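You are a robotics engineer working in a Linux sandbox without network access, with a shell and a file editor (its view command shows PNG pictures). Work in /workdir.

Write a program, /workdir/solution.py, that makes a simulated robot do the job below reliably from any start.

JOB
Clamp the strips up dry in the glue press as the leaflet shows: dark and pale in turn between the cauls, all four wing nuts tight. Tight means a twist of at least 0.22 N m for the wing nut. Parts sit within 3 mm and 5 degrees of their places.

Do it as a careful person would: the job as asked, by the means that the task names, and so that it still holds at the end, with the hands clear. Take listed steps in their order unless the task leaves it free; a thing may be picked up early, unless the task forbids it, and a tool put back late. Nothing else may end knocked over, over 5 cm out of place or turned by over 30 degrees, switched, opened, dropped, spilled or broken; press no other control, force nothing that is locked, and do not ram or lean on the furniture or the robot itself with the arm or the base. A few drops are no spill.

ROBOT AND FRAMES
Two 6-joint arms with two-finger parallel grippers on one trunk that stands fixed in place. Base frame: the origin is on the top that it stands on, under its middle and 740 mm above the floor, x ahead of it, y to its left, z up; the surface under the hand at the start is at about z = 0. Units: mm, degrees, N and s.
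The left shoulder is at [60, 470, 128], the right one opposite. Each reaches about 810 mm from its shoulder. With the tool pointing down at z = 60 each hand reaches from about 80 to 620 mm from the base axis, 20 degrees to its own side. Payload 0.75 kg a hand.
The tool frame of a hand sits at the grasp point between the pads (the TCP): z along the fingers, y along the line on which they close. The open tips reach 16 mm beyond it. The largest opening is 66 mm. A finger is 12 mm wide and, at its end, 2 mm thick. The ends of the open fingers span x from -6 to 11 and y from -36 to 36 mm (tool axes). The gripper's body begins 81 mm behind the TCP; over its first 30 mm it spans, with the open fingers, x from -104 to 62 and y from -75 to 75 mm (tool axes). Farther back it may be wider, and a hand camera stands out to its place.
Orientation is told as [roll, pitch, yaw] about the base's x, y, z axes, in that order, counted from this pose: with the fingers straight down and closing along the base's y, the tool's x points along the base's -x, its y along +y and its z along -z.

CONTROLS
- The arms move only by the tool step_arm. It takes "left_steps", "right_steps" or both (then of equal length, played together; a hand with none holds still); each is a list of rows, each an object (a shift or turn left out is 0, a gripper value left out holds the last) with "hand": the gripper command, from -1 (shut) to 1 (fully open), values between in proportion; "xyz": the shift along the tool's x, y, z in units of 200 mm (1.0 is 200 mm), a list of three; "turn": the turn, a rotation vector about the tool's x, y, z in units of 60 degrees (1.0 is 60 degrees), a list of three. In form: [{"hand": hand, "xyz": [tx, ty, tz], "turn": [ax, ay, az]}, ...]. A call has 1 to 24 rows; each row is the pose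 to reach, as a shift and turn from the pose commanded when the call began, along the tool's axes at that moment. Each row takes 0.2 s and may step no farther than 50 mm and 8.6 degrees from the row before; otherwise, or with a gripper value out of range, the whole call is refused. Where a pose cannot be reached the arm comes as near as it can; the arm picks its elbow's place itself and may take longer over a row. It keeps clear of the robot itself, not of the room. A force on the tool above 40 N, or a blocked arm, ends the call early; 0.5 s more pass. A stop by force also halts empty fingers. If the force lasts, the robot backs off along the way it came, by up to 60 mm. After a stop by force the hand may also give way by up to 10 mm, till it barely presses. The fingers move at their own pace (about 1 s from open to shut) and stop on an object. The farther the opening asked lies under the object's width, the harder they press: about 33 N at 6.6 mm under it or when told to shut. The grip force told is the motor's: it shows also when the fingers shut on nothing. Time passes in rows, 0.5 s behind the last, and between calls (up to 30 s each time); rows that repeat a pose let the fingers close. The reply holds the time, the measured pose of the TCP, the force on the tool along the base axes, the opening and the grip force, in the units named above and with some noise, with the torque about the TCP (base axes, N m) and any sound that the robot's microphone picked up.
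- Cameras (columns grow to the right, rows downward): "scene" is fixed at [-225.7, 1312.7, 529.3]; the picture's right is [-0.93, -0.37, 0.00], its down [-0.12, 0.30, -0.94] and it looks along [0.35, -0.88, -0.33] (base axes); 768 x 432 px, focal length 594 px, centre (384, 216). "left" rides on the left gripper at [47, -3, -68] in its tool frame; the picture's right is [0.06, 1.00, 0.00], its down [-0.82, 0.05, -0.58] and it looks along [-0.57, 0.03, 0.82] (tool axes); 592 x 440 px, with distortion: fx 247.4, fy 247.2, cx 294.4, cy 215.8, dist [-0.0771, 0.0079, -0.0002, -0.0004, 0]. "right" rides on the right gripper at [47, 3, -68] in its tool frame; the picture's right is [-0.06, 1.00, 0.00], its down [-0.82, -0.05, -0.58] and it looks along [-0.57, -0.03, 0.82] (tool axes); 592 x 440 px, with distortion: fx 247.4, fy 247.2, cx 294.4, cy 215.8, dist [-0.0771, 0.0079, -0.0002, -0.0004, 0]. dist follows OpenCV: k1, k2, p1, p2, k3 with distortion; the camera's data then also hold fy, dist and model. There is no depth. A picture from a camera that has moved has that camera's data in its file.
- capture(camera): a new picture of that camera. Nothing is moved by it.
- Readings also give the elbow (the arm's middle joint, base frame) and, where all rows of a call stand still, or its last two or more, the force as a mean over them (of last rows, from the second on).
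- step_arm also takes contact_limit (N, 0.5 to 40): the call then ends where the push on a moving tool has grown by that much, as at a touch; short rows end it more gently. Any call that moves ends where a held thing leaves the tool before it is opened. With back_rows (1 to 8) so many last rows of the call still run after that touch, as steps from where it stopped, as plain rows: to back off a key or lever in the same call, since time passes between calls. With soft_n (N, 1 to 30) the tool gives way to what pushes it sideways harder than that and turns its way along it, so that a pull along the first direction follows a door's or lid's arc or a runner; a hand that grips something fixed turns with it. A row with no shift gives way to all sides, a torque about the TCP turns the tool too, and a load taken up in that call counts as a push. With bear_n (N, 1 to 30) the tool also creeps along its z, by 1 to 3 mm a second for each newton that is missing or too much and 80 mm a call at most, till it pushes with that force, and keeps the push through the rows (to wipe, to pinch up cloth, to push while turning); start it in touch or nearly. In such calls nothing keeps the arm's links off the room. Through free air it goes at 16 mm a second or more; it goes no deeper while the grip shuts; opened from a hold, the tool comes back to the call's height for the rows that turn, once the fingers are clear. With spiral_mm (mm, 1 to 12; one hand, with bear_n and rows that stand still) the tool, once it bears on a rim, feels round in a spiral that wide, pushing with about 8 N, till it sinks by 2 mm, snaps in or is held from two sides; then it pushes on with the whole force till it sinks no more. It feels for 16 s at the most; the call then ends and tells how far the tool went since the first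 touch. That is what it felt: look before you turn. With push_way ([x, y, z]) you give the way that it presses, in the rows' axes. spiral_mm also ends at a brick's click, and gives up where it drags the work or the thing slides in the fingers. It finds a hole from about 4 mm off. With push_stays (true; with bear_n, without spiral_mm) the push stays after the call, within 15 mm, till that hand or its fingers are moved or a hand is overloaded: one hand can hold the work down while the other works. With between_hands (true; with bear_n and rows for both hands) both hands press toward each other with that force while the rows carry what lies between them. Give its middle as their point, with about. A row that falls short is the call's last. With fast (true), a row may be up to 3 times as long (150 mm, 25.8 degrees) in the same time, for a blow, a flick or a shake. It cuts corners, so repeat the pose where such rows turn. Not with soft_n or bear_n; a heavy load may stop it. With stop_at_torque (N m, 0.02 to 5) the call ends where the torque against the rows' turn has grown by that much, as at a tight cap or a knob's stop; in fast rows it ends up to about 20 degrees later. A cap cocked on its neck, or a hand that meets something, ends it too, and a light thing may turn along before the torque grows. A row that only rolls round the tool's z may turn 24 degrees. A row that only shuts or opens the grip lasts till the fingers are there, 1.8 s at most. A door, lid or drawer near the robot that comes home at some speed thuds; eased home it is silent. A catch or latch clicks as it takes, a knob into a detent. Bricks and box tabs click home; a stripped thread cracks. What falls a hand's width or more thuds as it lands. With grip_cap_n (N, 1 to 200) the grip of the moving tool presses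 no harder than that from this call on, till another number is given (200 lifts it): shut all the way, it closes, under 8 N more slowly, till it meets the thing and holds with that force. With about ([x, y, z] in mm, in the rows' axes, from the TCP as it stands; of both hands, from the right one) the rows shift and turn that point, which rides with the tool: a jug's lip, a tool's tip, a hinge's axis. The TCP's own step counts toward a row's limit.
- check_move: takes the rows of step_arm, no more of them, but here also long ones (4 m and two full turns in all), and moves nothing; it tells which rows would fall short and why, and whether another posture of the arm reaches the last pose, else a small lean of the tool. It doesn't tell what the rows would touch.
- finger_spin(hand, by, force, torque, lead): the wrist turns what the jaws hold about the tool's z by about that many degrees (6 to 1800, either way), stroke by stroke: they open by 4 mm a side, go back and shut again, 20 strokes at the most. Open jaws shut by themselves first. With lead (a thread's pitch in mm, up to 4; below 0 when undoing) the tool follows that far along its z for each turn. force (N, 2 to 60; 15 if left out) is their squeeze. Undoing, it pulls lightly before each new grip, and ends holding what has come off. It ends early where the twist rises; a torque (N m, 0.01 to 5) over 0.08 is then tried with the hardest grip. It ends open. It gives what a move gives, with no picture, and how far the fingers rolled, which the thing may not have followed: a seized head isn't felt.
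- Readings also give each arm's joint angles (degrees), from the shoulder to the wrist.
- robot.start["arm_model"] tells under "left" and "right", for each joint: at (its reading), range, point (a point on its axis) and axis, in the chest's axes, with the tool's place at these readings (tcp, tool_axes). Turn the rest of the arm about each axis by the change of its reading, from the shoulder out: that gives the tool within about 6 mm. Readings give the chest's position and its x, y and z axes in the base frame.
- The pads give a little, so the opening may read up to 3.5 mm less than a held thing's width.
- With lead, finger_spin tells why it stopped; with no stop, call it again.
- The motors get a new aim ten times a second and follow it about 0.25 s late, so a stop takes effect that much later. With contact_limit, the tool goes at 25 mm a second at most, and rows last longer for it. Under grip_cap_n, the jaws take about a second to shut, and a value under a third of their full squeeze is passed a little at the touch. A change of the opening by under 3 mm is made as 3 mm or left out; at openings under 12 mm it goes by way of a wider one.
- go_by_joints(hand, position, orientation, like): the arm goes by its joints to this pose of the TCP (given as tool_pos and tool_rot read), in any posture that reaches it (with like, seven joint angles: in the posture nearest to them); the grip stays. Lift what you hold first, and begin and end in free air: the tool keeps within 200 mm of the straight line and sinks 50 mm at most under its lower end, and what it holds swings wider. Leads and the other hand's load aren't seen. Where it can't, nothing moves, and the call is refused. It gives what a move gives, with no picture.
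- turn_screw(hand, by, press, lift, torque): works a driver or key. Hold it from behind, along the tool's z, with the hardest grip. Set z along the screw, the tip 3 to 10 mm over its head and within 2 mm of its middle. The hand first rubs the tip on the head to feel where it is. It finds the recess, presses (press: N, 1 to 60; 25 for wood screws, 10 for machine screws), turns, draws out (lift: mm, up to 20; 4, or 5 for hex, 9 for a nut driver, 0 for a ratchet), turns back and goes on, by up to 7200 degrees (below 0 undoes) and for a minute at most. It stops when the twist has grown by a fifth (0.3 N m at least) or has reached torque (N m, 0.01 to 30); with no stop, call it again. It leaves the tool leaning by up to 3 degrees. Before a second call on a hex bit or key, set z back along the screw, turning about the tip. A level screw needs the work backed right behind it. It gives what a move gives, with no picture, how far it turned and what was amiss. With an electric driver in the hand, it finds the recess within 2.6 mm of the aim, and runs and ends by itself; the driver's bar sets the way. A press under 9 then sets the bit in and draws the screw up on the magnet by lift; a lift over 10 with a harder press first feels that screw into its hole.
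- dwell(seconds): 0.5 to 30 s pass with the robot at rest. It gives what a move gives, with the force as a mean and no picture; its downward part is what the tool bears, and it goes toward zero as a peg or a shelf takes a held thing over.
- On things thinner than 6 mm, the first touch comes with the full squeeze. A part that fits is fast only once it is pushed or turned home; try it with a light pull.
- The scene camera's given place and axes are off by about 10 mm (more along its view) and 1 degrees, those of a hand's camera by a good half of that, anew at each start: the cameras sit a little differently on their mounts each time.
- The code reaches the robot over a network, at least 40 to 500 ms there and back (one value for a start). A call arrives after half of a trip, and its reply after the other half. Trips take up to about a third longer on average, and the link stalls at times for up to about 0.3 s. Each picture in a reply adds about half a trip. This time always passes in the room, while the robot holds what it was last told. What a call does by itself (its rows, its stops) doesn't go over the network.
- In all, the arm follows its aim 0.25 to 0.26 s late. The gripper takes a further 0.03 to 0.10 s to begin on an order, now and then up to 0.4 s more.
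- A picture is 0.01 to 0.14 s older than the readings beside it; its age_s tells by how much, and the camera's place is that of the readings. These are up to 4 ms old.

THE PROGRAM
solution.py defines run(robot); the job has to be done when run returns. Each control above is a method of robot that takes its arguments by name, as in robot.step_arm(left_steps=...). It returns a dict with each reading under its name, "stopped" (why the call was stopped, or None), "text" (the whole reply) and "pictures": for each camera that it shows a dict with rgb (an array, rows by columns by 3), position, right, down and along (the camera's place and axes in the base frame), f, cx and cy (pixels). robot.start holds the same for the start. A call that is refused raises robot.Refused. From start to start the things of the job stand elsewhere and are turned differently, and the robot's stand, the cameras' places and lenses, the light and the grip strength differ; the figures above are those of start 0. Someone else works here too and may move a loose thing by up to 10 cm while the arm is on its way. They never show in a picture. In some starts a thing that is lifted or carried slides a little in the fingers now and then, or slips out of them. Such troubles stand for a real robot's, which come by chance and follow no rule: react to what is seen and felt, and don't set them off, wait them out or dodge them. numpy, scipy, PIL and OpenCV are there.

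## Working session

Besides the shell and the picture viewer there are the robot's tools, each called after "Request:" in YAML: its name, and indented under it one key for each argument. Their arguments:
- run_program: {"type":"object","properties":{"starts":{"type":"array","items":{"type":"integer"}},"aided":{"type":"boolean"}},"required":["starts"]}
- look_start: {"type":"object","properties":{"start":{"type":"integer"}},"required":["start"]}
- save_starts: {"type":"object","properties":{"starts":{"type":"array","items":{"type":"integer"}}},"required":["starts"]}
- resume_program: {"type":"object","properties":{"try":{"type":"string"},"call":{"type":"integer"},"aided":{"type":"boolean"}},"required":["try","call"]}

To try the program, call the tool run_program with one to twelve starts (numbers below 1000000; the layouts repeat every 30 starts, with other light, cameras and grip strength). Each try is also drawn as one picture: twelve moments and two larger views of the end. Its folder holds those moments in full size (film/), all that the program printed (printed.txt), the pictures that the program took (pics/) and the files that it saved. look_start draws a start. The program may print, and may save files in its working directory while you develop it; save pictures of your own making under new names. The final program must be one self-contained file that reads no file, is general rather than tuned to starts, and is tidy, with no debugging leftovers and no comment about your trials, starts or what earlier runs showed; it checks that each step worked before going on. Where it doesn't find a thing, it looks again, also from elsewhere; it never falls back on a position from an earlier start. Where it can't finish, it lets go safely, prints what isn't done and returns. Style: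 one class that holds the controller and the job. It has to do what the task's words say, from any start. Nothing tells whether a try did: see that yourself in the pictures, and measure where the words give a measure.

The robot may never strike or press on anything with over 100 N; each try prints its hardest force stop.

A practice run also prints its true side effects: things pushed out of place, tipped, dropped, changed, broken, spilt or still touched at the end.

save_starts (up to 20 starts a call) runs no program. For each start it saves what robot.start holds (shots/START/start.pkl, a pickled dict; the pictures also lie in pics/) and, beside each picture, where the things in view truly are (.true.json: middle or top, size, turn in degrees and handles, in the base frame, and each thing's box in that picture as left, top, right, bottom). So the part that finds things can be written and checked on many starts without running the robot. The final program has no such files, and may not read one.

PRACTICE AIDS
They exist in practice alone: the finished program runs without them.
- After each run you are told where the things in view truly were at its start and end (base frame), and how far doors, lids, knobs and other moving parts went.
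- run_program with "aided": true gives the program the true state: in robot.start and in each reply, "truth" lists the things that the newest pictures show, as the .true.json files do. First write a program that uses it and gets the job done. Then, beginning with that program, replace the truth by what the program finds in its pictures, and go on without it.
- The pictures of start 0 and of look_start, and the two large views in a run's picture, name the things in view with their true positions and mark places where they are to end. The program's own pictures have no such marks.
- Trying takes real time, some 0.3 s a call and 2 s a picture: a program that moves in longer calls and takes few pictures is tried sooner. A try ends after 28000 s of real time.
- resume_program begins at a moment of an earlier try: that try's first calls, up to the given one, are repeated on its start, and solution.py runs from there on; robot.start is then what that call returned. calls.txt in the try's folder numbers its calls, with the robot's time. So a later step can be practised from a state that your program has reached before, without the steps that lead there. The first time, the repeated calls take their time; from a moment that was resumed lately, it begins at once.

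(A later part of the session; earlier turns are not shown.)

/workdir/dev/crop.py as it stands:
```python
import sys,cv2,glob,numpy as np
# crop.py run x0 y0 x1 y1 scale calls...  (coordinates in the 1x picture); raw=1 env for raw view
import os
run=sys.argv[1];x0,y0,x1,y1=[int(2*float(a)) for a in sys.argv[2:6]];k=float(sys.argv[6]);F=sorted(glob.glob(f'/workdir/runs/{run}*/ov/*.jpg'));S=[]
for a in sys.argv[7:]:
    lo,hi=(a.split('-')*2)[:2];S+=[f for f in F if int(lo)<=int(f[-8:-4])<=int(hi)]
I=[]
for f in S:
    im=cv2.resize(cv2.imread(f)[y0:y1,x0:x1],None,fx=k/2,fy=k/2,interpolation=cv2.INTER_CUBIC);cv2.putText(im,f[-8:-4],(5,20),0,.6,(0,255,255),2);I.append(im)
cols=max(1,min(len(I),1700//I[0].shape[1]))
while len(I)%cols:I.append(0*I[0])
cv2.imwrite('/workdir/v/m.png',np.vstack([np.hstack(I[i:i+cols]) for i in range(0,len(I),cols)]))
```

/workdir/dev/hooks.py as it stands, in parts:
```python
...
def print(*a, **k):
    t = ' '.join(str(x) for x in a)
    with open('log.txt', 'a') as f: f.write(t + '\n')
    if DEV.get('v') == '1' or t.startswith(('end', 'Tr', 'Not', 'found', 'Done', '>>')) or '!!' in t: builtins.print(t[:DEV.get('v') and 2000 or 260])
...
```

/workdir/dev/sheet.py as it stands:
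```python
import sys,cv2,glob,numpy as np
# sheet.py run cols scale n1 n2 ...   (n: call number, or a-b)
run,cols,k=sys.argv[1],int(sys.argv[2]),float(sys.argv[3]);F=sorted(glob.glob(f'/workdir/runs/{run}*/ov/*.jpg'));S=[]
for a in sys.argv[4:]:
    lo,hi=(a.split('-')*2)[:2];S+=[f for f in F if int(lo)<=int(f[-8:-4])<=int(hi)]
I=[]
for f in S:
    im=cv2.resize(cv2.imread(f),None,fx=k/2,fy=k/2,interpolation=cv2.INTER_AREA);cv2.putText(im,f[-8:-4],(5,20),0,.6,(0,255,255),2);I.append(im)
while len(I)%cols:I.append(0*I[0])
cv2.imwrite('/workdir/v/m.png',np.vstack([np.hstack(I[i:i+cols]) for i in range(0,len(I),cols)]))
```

```bash
cd /workdir/runs/028_start1; awk '/stage 2 /{f=1} f' log.txt | cut -c1-200 | head -40; echo; cd ../028_start3;  awk '/stage 2 /{f=1} f' log.txt | cut -c1-200 | head -32
```

```text
== stage 2 persist ['set_pin', (0, 88)] call 67 wall 119 cpu 33
   [67] plan guide pin: right cost 0.5 gap 30.0 fall 0.0 open 26 | at [ 496. -194.   98.] lean 10 q6 4 str 511 -> at [292.  36. 101.] lean 10 q6 7 str 551 (0.7s)
   [70] see guide pin: ok 0.76 n55 twist [ 2.09  1.19 -1.5   0.46 -1.02  0.12]
   [72] see guide pin: ok 0.76 n74 twist [-0.01  0.12 -0.34 -0.16  0.49  0.02]
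   [73] settle 1 -> 0.47 (tol 1.2) [ 1.1 -1.2  3.5] [-0.   0.4  0.1]
   [78] settle 3 -> 0.43 (tol 0.8) [-0.9  0.2  0.2] [-0.7  0.5 -2.5] [ 0.3  0.8 -0.5] [-0.2  0.4 -0.3]
   [79] grip 8.7 force 31.0
   [81] see guide pin held: ok 0.58*/0.59/0.49 n97 twist [ 0.12  0.83 -0.4  -1.09  1.59 -0.01]
   [84] see guide pin held: ok 0.53*/0.58/0.37 n96 twist [-0.01 -0.23  0.18 -0.02 -0.05  0.07]
   [86] settle 1 -> 0.98 (tol 1.5) [-1.  1.  1.] [-0.5  0.2 -0.6]
   [87] see guide pin held: ok 0.54*/0.61/0.38 n96 twist [-0.02 -0.12  0.09 -0.01 -0.    0.01]
   [89] settle 1 -> 0.37 (tol 0.8) [ 0.2 -0.5  2.1] [-0.2 -0.1 -0.2]
   [91] see guide pin held: ok 0.46/0.55*/0.31 n86 twist [ 0.66  1.31 -0.54  1.11 -0.27  0.01]
   [93] see guide pin held: ok 0.58*/0.59/0.33 n85 twist [ 0.11  0.13 -0.22  0.03  0.04  0.05]
   [93] poke True off [ 3.67  2.84 -3.31] lean 1.0
   [95] !! None | ["right hand out of reach, approached as far as the arm can: row 1 (row 1: the arm can't take that pose from thi"]
Trying again, as there is no place to look from.
   [96] recover
Trying again, as there is no place to look from.
   [98] recover
Trying again, as there is no place to look from.
   [100] recover
Trying again, as there is no place to look from.
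   [102] recover
Trying again, as there is no place to look from.
   [104] recover
Not done, as there is no place to look from: guide pins, stack of cauls and strips, cross battens, washers, wing nuts, tightening.
end: stage 2 call 110 pics 37 wall 169 cpu 43

== stage 2 persist ['set_pin', (0, 88)] call 65 wall 119 cpu 37
   [65] plan guide pin: right cost 1.4 gap 30.0 fall 0.0 open 26 | at [ 499. -139.   98.] lean 30 q6 9 str 474 -> at [292.  88. 101.] lean 30 q6 49 str 549 (0.5s)
   [68] see guide pin: ok 0.80 n84 twist [ 3.59  2.11 -1.53  0.7  -0.97  0.21]
   [70] see guide pin: ok 0.78 n102 twist [ 0.55  0.55  0.9   0.48 -0.59  0.05]
   [70] settle 0 -> 1.19 (tol 1.2) [ 0.5 -0.4  2.6]
   [74] settle 2 -> 0.32 (tol 0.8) [ 0.3 -1.4 -1.6] [ 1.4 -0.1  0.6] [ 0.1  0.3 -0.1]
   [75] grip 8.7 force 29.7
   [77] see guide pin held: ok 0.64*/0.64/0.65 n132 twist [-0.66  0.06  0.8  -1.32  2.33  0.  ]
   [79] see guide pin held: ok 0.68*/0.69/0.70 n74 twist [ 0.6   0.46 -0.22 -0.29  0.41  0.01]
   [80] settle 0 -> 0.51 (tol 1.5) [0.3 0.4 0.2]
   [81] see guide pin held: ok 0.58*/0.63/0.65 n39 twist [ 0.48  0.35 -0.16 -0.22  0.32  0.02]
   [86] settle 4 -> 0.66 (tol 0.8) [ 0.3 -0.6 -1.8] [ 1.1 -0.1  0.5] [0.7 0.4 1.6] [-0.2  0.5 -1.6] [-0.4 -0.1  1.3]
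   [88] see guide pin held: NO 0.00*/0.00/0.00 n0 twist [0. 0. 0. 0. 0. 0.]
Trying again, as the guide pin is not seen in the fingers.
   [88] recover
   [90] grip 8.7 force 29.8
   [92] !! stopped in row 8 (right hand): the arm was blocked (hand on something outside); the commanded pose is now the  | []
Trying again, as the right arm was stopped: stopped in row 8 (right hand): the arm was blocked (hand on something outside); the commanded pose is now the measured one.
   [92] recover
   [94] grip 8.7 force 30.0
   [97] !! stopped in row 6 (right hand): the arm was blocked (hand on something outside); the commanded pose is now the  | []
Trying again, as the right arm was stopped: stopped in row 6 (right hand): the arm was blocked (hand on something outside); the commanded pose is now the measured one.
   [97] recover
   [99] grip 8.7 force 29.9
   [101] !! stopped in row 6 (right hand): the arm was blocked (hand on something outside); the commanded pose is now the  | []
Trying again, as the right arm was stopped: stopped in row 6 (right hand): the arm was blocked (hand on something outside); the commanded pose is now the measured one.
   [101] recover
   [103] grip 8.7 force 30.1
   [105] !! stopped in row 6 (right hand): the arm was blocked (hand on something outside); the commanded pose is now the  | []
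Trying again, as the right arm was stopped: stopped in row 6 (right hand): the arm was blocked (hand on something outside); the commanded pose is now the measured one.
   [105] recover
   [107] grip 8.7 force 30.6
```

```bash
cd /workdir/dev; python3 sheet.py 028_start1 4 0.7 81 87 91 93; cp ../v/m.png ../v/a.png; python3 sheet.py 028_start3 4 0.7 77 79 81 88; python3 -c "
import cv2,numpy as np
cv2.imwrite('/workdir/v/m.png',np.vstack([cv2.imread('/workdir/v/a.png'),cv2.imread('/workdir/v/m.png')]))"
```

```text
(no output)
```

View /workdir/v/m.png

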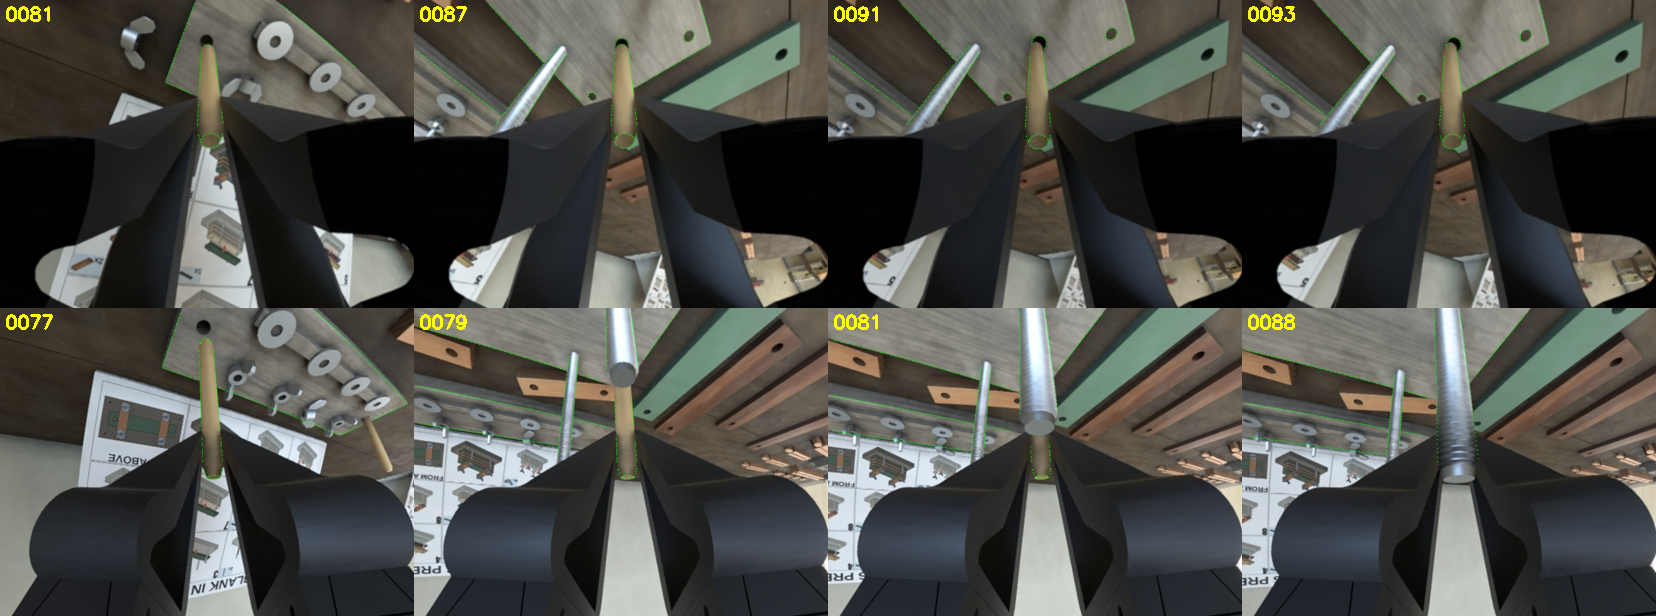

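```bash
cd /workdir/dev; python3 crop.py 028_start1 255 40 345 225 3.6 81 84 87 91 93; sed -n 90,97p ../runs/028_start1/calls.txt; tail -22 ../runs/028_start1/moves.txt | awk '{printf "%s free %s q", $1,$4; for(i=17;i<=22;i++) printf " %s",$i; printf " | cmd"; for(i=23;i<=28;i++) printf " %s",$i; print " | err",$35,$36,$37}' | sed -n 8,16p
```

```text
90 222.5 s step_arm
91 222.9 s capture
92 226.2 s step_arm
93 226.6 s capture
94 229.4 s step_arm
95 231.0 s step_arm
96 233.9 s step_arm
97 235.4 s step_arm
86.000 free 1.000 q 65.706 34.576 57.680 0.155 74.338 6.483 | cmd 65.413 34.247 56.468 0.035 74.228 6.606 | err -0.497 0.197 -0.603
88.000 free 1.000 q 65.698 34.489 58.109 -0.140 73.931 6.457 | cmd 65.762 32.702 57.820 -0.383 73.627 6.621 | err 0.223 -0.496 2.068
89.000 free 1.000 q 65.694 34.465 58.609 0.032 73.333 6.499 | cmd 65.773 32.692 58.089 -0.089 73.270 6.650 | err -0.161 -0.132 -0.247
90.000 free 0.000 q 65.716 34.508 59.654 -0.424 71.594 6.450 | cmd 65.798 34.379 59.322 -0.363 71.851 6.675 | err 1.894 1.069 2.414
92.000 free 0.000 q 65.801 35.061 58.613 -0.661 72.712 6.515 | cmd 65.909 35.097 57.658 -0.584 73.143 6.778 | err 2.667 2.050 4.773
94.000 free 0.000 q 65.830 34.467 60.026 -0.629 70.073 6.702 | cmd 65.947 35.484 60.717 -0.451 70.506 6.903 | err 3.834 5.756 19.871
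96.000 free 1.000 q 65.760 29.478 62.658 -1.011 68.240 6.931 | cmd 65.836 32.347 52.558 -0.733 76.208 6.782 | err -1.154 -5.210 -1.312
98.000 free 1.000 q 65.825 26.870 63.368 -1.348 67.958 7.121 | cmd 65.814 30.527 52.786 -0.958 76.257 6.755 | err -1.619 -3.556 -14.155
100.000 free 1.000 q 65.793 25.166 64.137 -1.109 67.763 6.860 | cmd 65.774 28.463 53.752 -0.760 75.706 6.572 | err -1.589 -3.137 -19.791
```

View /workdir/v/m.png

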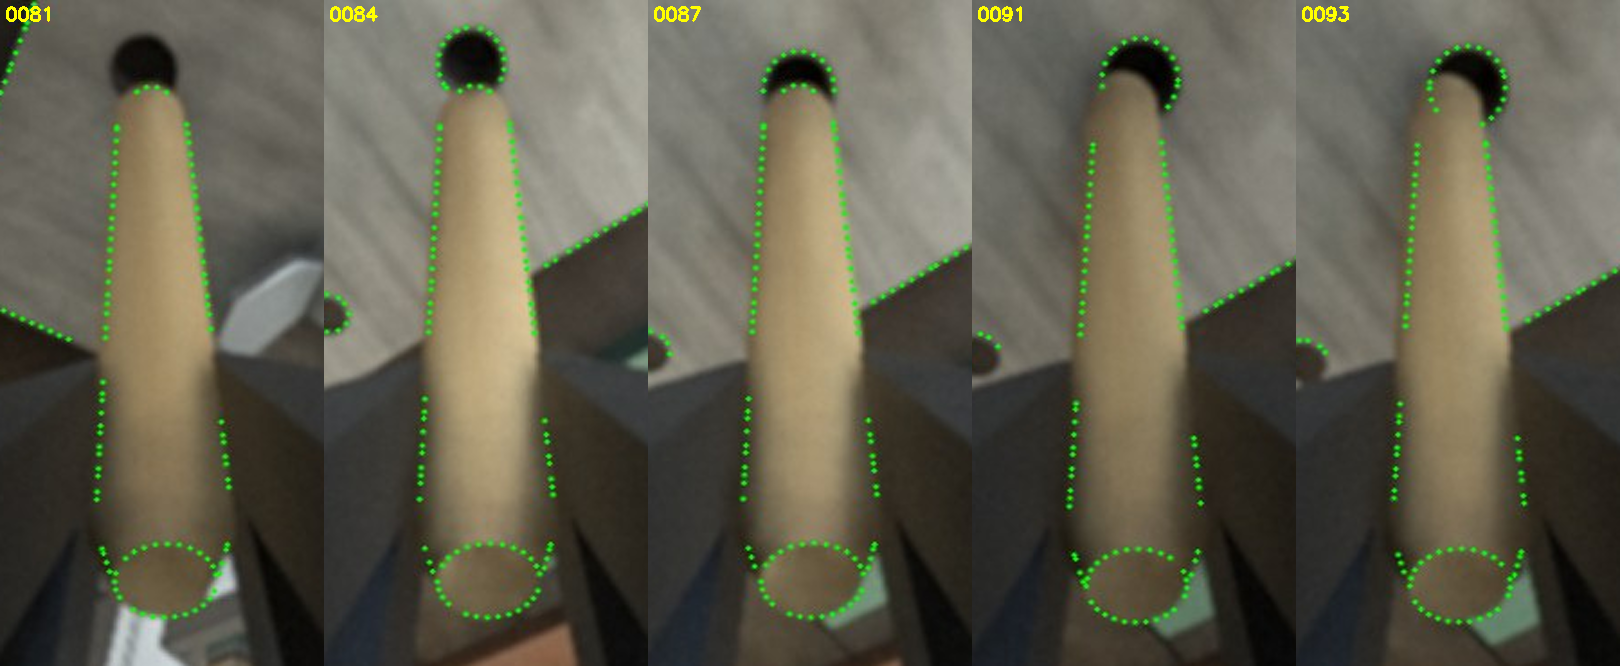

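```bash
cd /workdir/dev; python3 - <<'E'
import numpy as np
np.set_printoptions(precision=2,suppress=True,linewidth=200)
M=np.loadtxt('../runs/028_start1/moves.txt')
for m in M[(M[:,0]>=82)&(M[:,0]<=100)]:
    print(int(m[0]),'tgt-q0',(m[10:16]-m[4:10])[:5],'q-tgt',(m[16:22]-m[10:16])[:5],'cmd-q',(m[22:28]-m[16:22])[:5],m[28:33].astype(int),m[34:])
E
grep -n "out of reach" -r ../runs/028_start1/*.txt | cut -c1-600; ls ../runs/028_start1
```

```text
83 tgt-q0 [ 32.89   8.05 -16.23  -0.42   6.86] q-tgt [ 0.2  -0.2   0.55 -0.05 -0.56] cmd-q [ 0.06 -0.13 -0.95  0.05  0.42] [ 1  1  1  1 -1] [-1.6   0.71 -0.9 ]
85 tgt-q0 [-0.06  0.3   1.83 -0.07 -1.96] q-tgt [ 0.16 -0.16  0.12 -0.08 -0.3 ] cmd-q [-0.02 -0.05 -0.86  0.1   0.49] [ 1  1  1  1 -1] [-0.99  1.07  1.02]
86 tgt-q0 [-0.16  0.17 -0.13  0.08  0.3 ] q-tgt [-0.01  0.21 -0.29  0.19  0.32] cmd-q [-0.29 -0.33 -1.21 -0.12 -0.11] [-1  1 -1  1  1] [-0.5  0.2 -0.6]
88 tgt-q0 [ 0.1  -0.09  0.85 -0.32 -0.96] q-tgt [-0.02  0.02 -0.45 -0.08  0.59] cmd-q [ 0.06 -1.79 -0.29 -0.24 -0.3 ] [ 1 -1  1 -1 -1] [ 0.22 -0.5   2.07]
89 tgt-q0 [ 0.02 -0.02  0.45  0.08 -0.59] q-tgt [-0.02 -0.01  0.05  0.1  -0.  ] cmd-q [ 0.08 -1.77 -0.52 -0.12 -0.06] [ 1 -1  1  1 -1] [-0.16 -0.13 -0.25]
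90 tgt-q0 [ 0.03  0.16  1.21 -0.1  -1.42] q-tgt [-0.01 -0.12 -0.17 -0.36 -0.32] cmd-q [ 0.08 -0.13 -0.33  0.06  0.26] [ 1  1  1 -1 -1] [1.89 1.07 2.41]
92 tgt-q0 [ 0.19  0.81 -0.71  0.03  1.67] q-tgt [-0.04 -0.28 -0.27 -0.37 -0.55] cmd-q [ 0.11  0.04 -0.95  0.08  0.43] [ 1  1 -1 -1  1] [2.67 2.05 4.77]
94 tgt-q0 [ 0.16  0.57  2.84  0.19 -2.37] q-tgt [-0.05 -1.27 -1.19 -0.26 -0.49] cmd-q [0.12 1.02 0.69 0.18 0.43] [ 1  1  1  1 -1] [ 3.83  5.76 19.87]
96 tgt-q0 [-0.04 -0.29 -6.19  0.04  6.48] q-tgt [-0.01 -4.64  8.86 -0.36 -8.11] cmd-q [  0.08   2.87 -10.1    0.28   7.97] [ 1 -1 -1  1  1] [-1.15 -5.21 -1.31]
98 tgt-q0 [-0.04  0.15 -5.98  0.06  5.83] q-tgt [ 0.08 -2.73  7.65 -0.26 -6.92] cmd-q [ -0.01   3.66 -10.58   0.39   8.3 ] [ 1  1 -1  1  1] [ -1.62  -3.56 -14.15]
100 tgt-q0 [-0.04  0.32 -6.26  0.06  5.94] q-tgt [ 0.04 -2.08  7.45 -0.06 -6.57] cmd-q [ -0.02   3.3  -10.38   0.35   7.94] [ 1  1 -1  1  1] [ -1.59  -3.14 -19.79]
../runs/028_start1/log.txt:21:   [95] !! None | ["right hand out of reach, approached as far as the arm can: row 1 (row 1: the arm can't take that pose from thi"]
../runs/028_start1/printed.txt:1:   [95] !! None | ["right hand out of reach, approached as far as the arm can: row 1 (row 1: the arm can't take that pose from thi"]
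calls.txt
film
film.png
log.txt
moves.txt
ov
pics
printed.txt
solution.py
state_01_100.pkl
state_01_102.pkl
state_01_104.pkl
state_01_67.pkl
state_01_96.pkl
state_01_98.pkl
views
```

```bash
cd /workdir; wc -l src/*; ls runs | tail -20
```

```text
  192 src/p1_geometry.py
  217 src/p2_shapes.py
  232 src/p3_state.py
  189 src/p4_vision.py
  119 src/p5_motion.py
  135 src/p6_plan.py
  215 src/p7_find.py
  197 src/p8_handle.py
  259 src/p9_job.py
 1755 total
021_start0
022_start0
023_start1
023_start2
023_start3
024_start3
025_start10
025_start11
025_start4
025_start5
025_start6
025_start7
025_start8
025_start9
026_start0
027_start0
028_start1
028_start2
028_start3
028_start6
```

```bash
cd /workdir; cat src/p1_geometry.py src/p2_shapes.py
```

```text
"""Clamp dark and pale strips up dry in the glue press.

The arms read their own place poorly, so the hand cameras do the measuring: the
edges of known shapes are fitted to each picture, and one Kalman filter holds the
errors of both arms and the poses of all parts.  Lengths are in mm, angles in
degrees, poses are 4 x 4 matrices, and a twist is a shift followed by a turn.
"""
import contextlib
import itertools
import math
from types import SimpleNamespace

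import cv2
import numpy as np
from scipy.ndimage import gaussian_filter1d
from scipy.spatial import ConvexHull
from scipy.spatial.transform import Rotation

RAD = math.pi / 180
UP = np.array([0.0, 0.0, 1.0])


class Trouble(Exception):
    """A step did not work; the message says which."""


class NoWay(Trouble):
    """A move could not be planned; nothing has moved."""


class Record(SimpleNamespace):
    """Plain data that is compared by identity."""

    __eq__, __ne__, __hash__ = object.__eq__, object.__ne__, object.__hash__


# ---------------------------------------------------------------- geometry

def frame(position=(0, 0, 0), turn=(0, 0, 0)):
    pose = np.eye(4)
    pose[:3, :3] = cv2.Rodrigues(np.asarray(turn, float) * RAD)[0]
    pose[:3, 3] = position
    return pose


def turned(x=0, y=0, z=0):
    return frame(turn=(x, y, z))


def shifted(pose, shift):
    pose = pose.copy()
    pose[:3, 3] += shift
    return pose


def twisted(pose, twist, pivot):
    """The pose turned about a point and shifted, all in its parent's frame."""
    return frame(pivot + twist[:3], twist[3:]) @ shifted(pose, -pivot)


def inverse(pose):
    result = np.eye(4)
    result[:3, :3] = pose[:3, :3].T
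    result[:3, 3] = -pose[:3, 3] @ pose[:3, :3]
    return result


def apply(pose, points):
    return np.asarray(points, float) @ pose[:3, :3].T + pose[:3, 3]


def turn_between(start, end):
    return Rotation.from_matrix(end[:3, :3] @ start[:3, :3].T).as_rotvec(degrees=True)


def blend(start, end, share):
    twist = np.r_[end[:3, 3] - start[:3, 3], turn_between(start, end)]
    return twisted(start, share * twist, start[:3, 3])


def size(vector):
    return float(np.linalg.norm(vector))


def unit(vector):
    return np.asarray(vector, float) / size(vector)


def heading(vector):
    return math.atan2(vector[1], vector[0]) / RAD


def lean(pose):
    """How far the z axis of a pose is from the vertical."""
    return math.acos(min(1.0, abs(pose[2, 2]))) / RAD


def lever(axes, origin, centre):
    """Matrix that restates a twist about origin, along axes, as one about centre."""
    matrix = np.zeros((6, 6))
    matrix[:3, :3] = matrix[3:, 3:] = axes
    matrix[:3, 3:] = np.cross(axes.T, centre - origin).T * RAD
    return matrix


def project(view, points):
    """Pixels of base-frame points; those out of the lens's field go far outside."""
    local = apply(inverse(view.camera), points)
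    depth = np.maximum(local[..., 2], 1.0)
    x, y = np.clip(local[..., 0] / depth, -3, 3), np.clip(local[..., 1] / depth, -3, 3)
    r = x * x + y * y
    k1, k2, p1, p2, k3 = view.distortion
    gain = 1 + r * (k1 + r * (k2 + r * k3))
    u = x * gain + 2 * p1 * x * y + p2 * (r + 2 * x * x)
    v = y * gain + 2 * p2 * x * y + p1 * (r + 2 * y * y)
    pixels = np.stack([u, v], -1) * view.focal + view.centre
    pixels[local[..., 2] < 10] = -1e3
    return pixels


def in_picture(view, pixels, border=5):
    return ((pixels > border) & (pixels < np.array(view.rgb.shape[1::-1]) - 1 - border)).all(-1)


def sample(image, pixels):
    pixels = pixels.astype(np.float32)
    return cv2.remap(image, pixels[..., 0], pixels[..., 1], cv2.INTER_LINEAR,
                     borderMode=cv2.BORDER_REPLICATE)


# -------------------------------------------------------------------- arms

UPPER_ARM, FOREARM, HAND_LENGTH = (60.0, 0.0, 300.0), 300.0, 200.0
REACH = 603.0
JOINT_LOW = np.array([-120, -100, 12, -120, 12, -170])
JOINT_HIGH = np.array([120, 67, 170, 120, 122, 170])
TOOL_DOWN = turned(y=180)
FLANGE = frame((HAND_LENGTH, 0, 0), (0, 90, 0))
PINCH = np.array([4.0, 0.0, 12.0])
FINGERTIP = 15.5
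OPEN = 66.0


def joint_frames(side, q):
    """Frames of the six joints and of the tool, seen from the shoulder."""
    links = [turned(z=-side * q[0]), turned(y=q[1]), frame(UPPER_ARM, (0, q[2] - 90, 0)),
             frame((FOREARM, 0, 0), (-side * q[3], 0, 0)), turned(y=q[4]),
             turned(x=-side * q[5]), FLANGE]
    return list(itertools.accumulate(links, np.matmul))


def joint_twists(side, frames, centre):
    """Twist about centre that one degree of each joint gives, one to a column."""
    axes = np.array([sign * pose[:3, axis] for pose, axis, sign in
                     zip(frames, (2, 1, 1, 0, 1, 0), (-side, 1, 1, -side, 1, -side))])
    origins = np.array([pose[:3, 3] for pose in frames[:6]])
    return np.hstack([np.cross(axes, centre - origins) * RAD, axes]).T


def joint_angles(side, tool):
    """Elbow-up joint angles for a tool pose seen from the shoulder, and the stretch."""
    x, y, z = tool[:3, 3] - HAND_LENGTH * tool[:3, 2]
    upper, crank = size(UPPER_ARM), math.atan2(UPPER_ARM[0], UPPER_ARM[2])
    stretch = math.sqrt(x * x + y * y + z * z)
    bend = math.acos(max(-1, min(1, (stretch ** 2 - upper ** 2 - FOREARM ** 2) / (2 * upper * FOREARM))))
    swing = math.atan2(y, x)
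    shoulder = (math.atan2(math.hypot(x, y), z) - crank
                - math.atan2(FOREARM * math.sin(bend), upper + FOREARM * math.cos(bend)))
    forearm = turned(z=swing / RAD) @ turned(y=(shoulder + bend + crank) / RAD - 90)
    wrist = forearm[:3, :3].T @ tool[:3, :3] @ FLANGE[:3, :3].T
    q = [-side * swing, shoulder, bend + crank, -side * math.atan2(wrist[1, 0], -wrist[2, 0]),
         math.acos(max(-1, min(1, wrist[0, 0]))), -side * math.atan2(wrist[0, 1], wrist[0, 2])]
    return np.array(q) / RAD, stretch


def joint_lag(side, q):
    """How far each joint sags under the arm's weight, and how far friction holds it back."""
    frames = joint_frames(side, q)
    masses = ((frames[2][:3, 3], 0.8), (frames[3][:3, 3], 0.5), (apply(frames[6], (-15, 0, -110)), 0.9))
    torque = np.zeros(6)
    for (point, mass), carried_by in zip(masses, (2, 3, 6)):
        torque[:carried_by] -= joint_twists(side, frames, point)[2, :carried_by] / RAD * mass * 9.81e-3
    sag = torque * (0, 0.11, 0.2, 0.5, 0.6, 0)
    friction = np.abs(torque) * (0, 0.07, 0.1, 0, 0.1, 0) + (0.2, 0.06, 0.08, 0.13, 0.08, 0.3)
    return sag, friction


def hand_pose(position, facing=0, tilt=0):
    """Tool pose with the camera looking toward facing and the fingers tilted that way."""
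    return frame(position, (0, 0, facing)) @ turned(y=-tilt) @ TOOL_DOWN


# ------------------------------------------------------------------ shapes
# An edge is a row of samples: point, tangent, the way to its darker side, weight.

def line(start, end, darker=(0, 0, 0), weight=1.0):
    start, end = np.array(start, float), np.array(end, float)
    length, tangent = size(end - start), unit(end - start)
    trim = min(1.5, length / 4)
    along = np.linspace(trim, length - trim, int(length) + 1)[:, None]
    return np.hstack([start + along * tangent, np.tile(np.r_[tangent, darker, weight], (len(along), 1))])


def ring(centre, radius, darker=0, weight=1.0):
    """A level circle; darker is 1 for its outside, -1 for its inside, 0 if unknown."""
    angles = np.linspace(0, 2 * math.pi, int(radius * 8), endpoint=False)
    out = np.c_[np.cos(angles), np.sin(angles), 0 * angles]
    return np.c_[centre + radius * out, np.cross(UP, out), darker * out, np.full(len(out), weight)]


def outline(length, width, z):
    a, b = length / 2, width / 2
    return ([line((-a, s * b, z), (a, s * b, z), (0, s, 0)) for s in (1, -1)]
            + [line((s * a, -b, z), (s * a, b, z), (s, 0, 0), max(1, a / b / 2)) for s in (1, -1)])


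def box(xs, ys, zs):
    return np.array(list(itertools.product(xs, ys, zs)), float)


def post(x, y, radius, zs):
    return np.array([(x + radius * math.cos(a), y + radius * math.sin(a), z)
                     for a in np.arange(12) * math.pi / 6 for z in zs])


def make_shape(solids, edges=(), rounds=(), spacing=5.0):
    """Convex solids given by their corners, sharp edges, and upright cones (x, y, r0, z0, r1, z1)."""
    hulls, cloud = [ConvexHull(corners) for corners in solids], []
    for hull in hulls:
        for a, b, c in hull.points[hull.simplices]:
            steps = np.linspace(0, 1, int(max(size(b - a), size(c - a), size(c - b)) / spacing) + 2)
            s, t = (grid.reshape(-1, 1) for grid in np.meshgrid(steps, steps))
            cloud.append((a + s * (b - a) + t * (c - a))[(s + t)[:, 0] < 1.001])
    cloud, corners = np.vstack(cloud), np.vstack(solids)
    cloud = cloud[np.unique(np.round(cloud / (0.7 * spacing)), axis=0, return_index=True)[1]]
    centre = (corners.min(0) + corners.max(0)) / 2
    return Record(planes=[np.unique(np.round(hull.equations, 4), axis=0) for hull in hulls],
                  bounds=[(hull.min_bound, hull.max_bound) for hull in hulls],
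                  corners=corners, cloud=np.vstack([cloud, corners]), centre=centre,
                  radius=np.linalg.norm(corners - centre, axis=1).max(),
                  edges=np.vstack([np.zeros((0, 10)), *edges]), rounds=rounds)


def resting(shape, attitude, yaws):
    """Poses in which a shape rests on the table with its middle over the origin."""
    pose = attitude @ frame(-shape.centre)
    return [turned(z=yaw) @ shifted(pose, -apply(pose, shape.corners)[:, 2].min() * UP) for yaw in yaws]


def plank_shape(length, width, thickness, hole_at, hole):
    half = thickness / 2
    holes = [ring((s * hole_at, 0, half), hole, -1, 3) for s in (1, -1)]
    shape = make_shape([box((-length / 2, length / 2), (-width / 2, width / 2), (-half, half))],
                       outline(length, width, half) + holes)
    shape.width, shape.thickness = width, thickness
    shape.keys = np.array([(hole_at, 0, -half), (-hole_at, 0, -half)])
    shape.rests = resting(shape, np.eye(4), range(0, 180, 3))
    return shape


def nut_shape():
    wing = [(8, 11), (14.5, 22.5), (19.5, 23), (23, 19.5), (23, 11.5), (12, 3), (9, 2.5)]
    solids = [post(0, 0, 9, (0, 11))]
    edges = [ring((0, 0, z), radius, darker) for z in (0, 11) for radius, darker in ((9, 0), (4, -1))]
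    for s in (1, -1):
        solids.append(np.array([(s * r, y, z) for r, z in wing for y in (2, -2)]))
        edges += [line((s * a[0], y, a[1]), (s * b[0], y, b[1])) for y in (2, -2) for a, b in zip(wing, wing[1:])]
    shape = make_shape(solids, edges, [(0, 0, 9, 0, 9, 11)], 3.0)
    shape.keys = np.zeros((1, 3))
    shape.rests = resting(shape, np.eye(4), range(0, 180, 10))
    for tipped in (90, 120):
        shape.rests += resting(shape, turned(x=tipped), range(0, 360, 10))
    return shape


def pin_shape():
    ends = np.vstack([post(0, 0, 3.4, (-51, 51)), post(0, 0, 5, (-45, 45))])
    shape = make_shape([ends], [ring((0, 0, -51), 3.5, 1, 3), ring((0, 0, 51), 3.5)],
                       [(0, 0, 5, -44, 5, 44), (0, 0, 3.5, -51, 5, -45), (0, 0, 5, 45, 3.5, 51)], 3.0)
    shape.keys = np.array([(0, 0, -51.0), (0, 0, 51.0)])
    shape.rests = resting(shape, turned(y=90), range(0, 180, 3))
    return shape


def washer_shape():
    shape = make_shape([post(0, 0, 14, (-1.5, 1.5))],
                       [ring((0, 0, 1.5), 14, 1), ring((0, 0, 1.5), 4.3, -1, 2)], spacing=3.0)
    shape.keys = np.array([(0, 0, -1.5)])
    shape.rests = resting(shape, np.eye(4), [0])
    return shape


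def yawed(most, step):
    return [turned(z=yaw) for yaw in range(-most, most + 1, step)]


def finger_shape():
    """The finger on the tool's +y side, with the face of its tip at y = 0."""
    tip, knuckle = box((-1.3, 8.5), (0, 1.8), [FINGERTIP]), box((-22.2, 20.2), (5.7, 26.2), [-42])
    return make_shape([np.vstack([tip, knuckle]), np.vstack([knuckle, box((-33, 33), (2, 28), (-58, -84))])])


PRESS_TOP, STUD_TOP, RACK_TOP, HOLE_DEPTH = 28.0, 141.5, 18.0, 22.0
PIN_TOP, STACK_TOP, BATTEN_TOP, WASHER_TOP = 108.5, 112.0, 128.0, 131.0
WING_SPAN, PITCH = 46.0, 1.25
STUDS = [(x, y) for y in (64, -64) for x in (-42, 42)]
PIN_HOLES = [(0, 88), (0, -88)]
RACK_ROW = (93, 31, -31, -93)

PRESS = make_shape(
    [box((-62, 62), (-125, 125), (0, PRESS_TOP))] + [post(x, y, 4, (PRESS_TOP, STUD_TOP)) for x, y in STUDS],
    outline(124, 250, PRESS_TOP) + [ring((x, y, PRESS_TOP), 5.5, -1, 3) for x, y in PIN_HOLES]
    + [ring((x, y, PRESS_TOP), 4, -1, 3) for x in (48, -48) for y in (110, -110)],
    [(x, y, 4, PRESS_TOP + 3, 4, STUD_TOP - 2) for x, y in STUDS])
RACK = make_shape([box((-50, 50), (-160, 160), (0, RACK_TOP)), box((-33, -23), (-112, 112), (RACK_TOP, 26))],
                  outline(100, 320, RACK_TOP))
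LEAFLET = make_shape([np.vstack([box((58, 230), (-230, 230), [0]), box((195, 230), (-230, 230), [270])])],
                     spacing=8.0)
MAST = make_shape([post(0, 0, 60, (0, 60)), np.vstack([post(0, 0, 35, [60]), post(-100, 0, 35, [500])])],
                  spacing=10.0)
ARM_FOOT = make_shape([post(0, 0, 115, (0, 22)), post(0, 0, 75, (22, 170))], spacing=10.0)
PALM = make_shape([box((-41, 26), (-78, 78), (-120, -82)), box((-24, 24), (-52, 52), (-84, -66)),
                   box((-38, 38), (-38, 38), (-235, -120)), box((-124, -40), (-23, 23), (-148, -94)),
                   box((43, 61), (-11, 11), (-88, -66))], spacing=10.0)
FINGER = finger_shape()
STRIP, CAUL = plank_shape(210, 44, 10, 88, 5.5), plank_shape(210, 44, 12, 88, 5.5)
BATTEN = plank_shape(116, 28, 16, 42, 5)
PIN, WASHER, NUT = pin_shape(), washer_shape(), nut_shape()


def finger_outline(width):
    """The edges of both fingers that stand out against a bright wall, in the tool frame."""
    edges = []
    for s in (1, -1):
        for start, end, darker in (((-3.31, 0.41, 10), (-19.68, 5.01, -35), (0, 1, 0)),
                                   ((9.65, 4.1, 10), (14.74, 14.74, -15), (0, -1, -1))):
            ends = (np.array([start, end]) + (0, width / 2, 0)) * (1, s, 1)
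            edges.append(line(*ends, unit(darker) * (1, s, 1)))
    return Record(planes=[], edges=np.vstack(edges), rounds=(), centre=np.zeros(3), radius=60.0)


def hand_parts(width):
    """The hand's solids as (pose in the tool frame, shape)."""
    finger = frame((0, width / 2, 0))
    return [(finger, FINGER), (np.diag([1, -1, 1, 1]) @ finger, FINGER), (np.eye(4), PALM)]


def limbs(rounds, eye):
    """The outlines that upright cones show to an eye."""
    edges = []
    for x, y, low_radius, low, high_radius, high in rounds:
        radius, way = low_radius + (high_radius - low_radius) * (eye[2] - low) / (high - low), eye[:2] - (x, y)
        for s in (1, -1) if abs(radius) < 0.8 * size(way) else ():
            out = turned(z=heading(way) + s * math.acos(radius / size(way)) / RAD)[:3, 0]
            edges.append(line((x, y, low) + low_radius * out, (x, y, high) + high_radius * out))
    return edges


def crossing(planes, eye, points, grow):
    """Where sight lines (0 at the eye, 1 at the point) enter and leave a solid; inf if they miss."""
    slope = (points - eye) @ planes[:, :3].T
    at = (grow - planes[:, :3] @ eye - planes[:, 3]) / np.where(np.abs(slope) < 1e-9, 1e-9, slope)
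    enter, leave = np.where(slope < 0, at, -1e9).max(1), np.where(slope >= 0, at, 1e9).min(1)
    hit = (enter < leave) & (leave > 0)
    return np.where(hit, enter, np.inf), np.where(hit, leave, np.inf)


def visible(eye, points, bodies):
    """Which points are neither hidden by a body nor seen close past its outline."""
    seen = np.ones(len(points), bool)
    lengths = np.linalg.norm(points - eye, axis=1)
    for pose, shape in bodies:
        offset = apply(pose, shape.centre) - eye
        along = np.clip((points - eye) @ offset / lengths, 0, lengths)
        near = np.flatnonzero(seen & (offset @ offset - along * (2 * (points - eye) @ offset / lengths - along)
                                      < (shape.radius + 2) ** 2))
        local_eye, local = apply(inverse(pose), eye), apply(inverse(pose), points[near])
        for planes in shape.planes if len(near) else ():
            seen[near] &= (((1 - crossing(planes, local_eye, local, -0.3)[0]) * lengths[near] < 0.5)
                           & (crossing(planes, local_eye, local, 1.5)[1] > 1))
    return seen


def seen_from_above(shape, pose):
    """Points on the edges that a shape shows from above, and the edge directions expected at them."""
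    eye = apply(inverse(pose), 1000 * UP)
    edges = np.vstack([shape.edges, *limbs(shape.rounds, eye)])
    edges = edges[visible(eye, edges[:, :3], [(np.eye(4), shape)])]
    edges = edges[::max(1, len(edges) // 120)]
    (tx, ty), darker = ((edges[:, k:k + 3] @ pose[:2, :3].T).T for k in (3, 6))
    either = ~edges[:, 6:9].any(1)
    wanted = np.c_[-darker.T, either * (ty * ty - tx * tx), either * -2 * tx * ty]
    return apply(pose, edges[:, :3]), wanted * edges[:, 9:] / edges[:, 9].sum()


def gap_to(cloud, parts, most=30.0):
    """The least distance from a cloud of points to solids given as (pose, shape)."""
    gap = most
    for pose, shape in parts:
        offsets = cloud - apply(pose, shape.centre)
        local = apply(inverse(pose), cloud[np.einsum("ij,ij->i", offsets, offsets) < (shape.radius + most) ** 2])
        for planes, (low, high) in zip(shape.planes, shape.bounds):
            margin = max(gap, 0)
            near = local[((local > low - margin) & (local < high + margin)).all(1)]
            if len(near):
                gap = min(gap, (near @ planes[:, :3].T + planes[:, 3]).max(1).min())
    return gap
```

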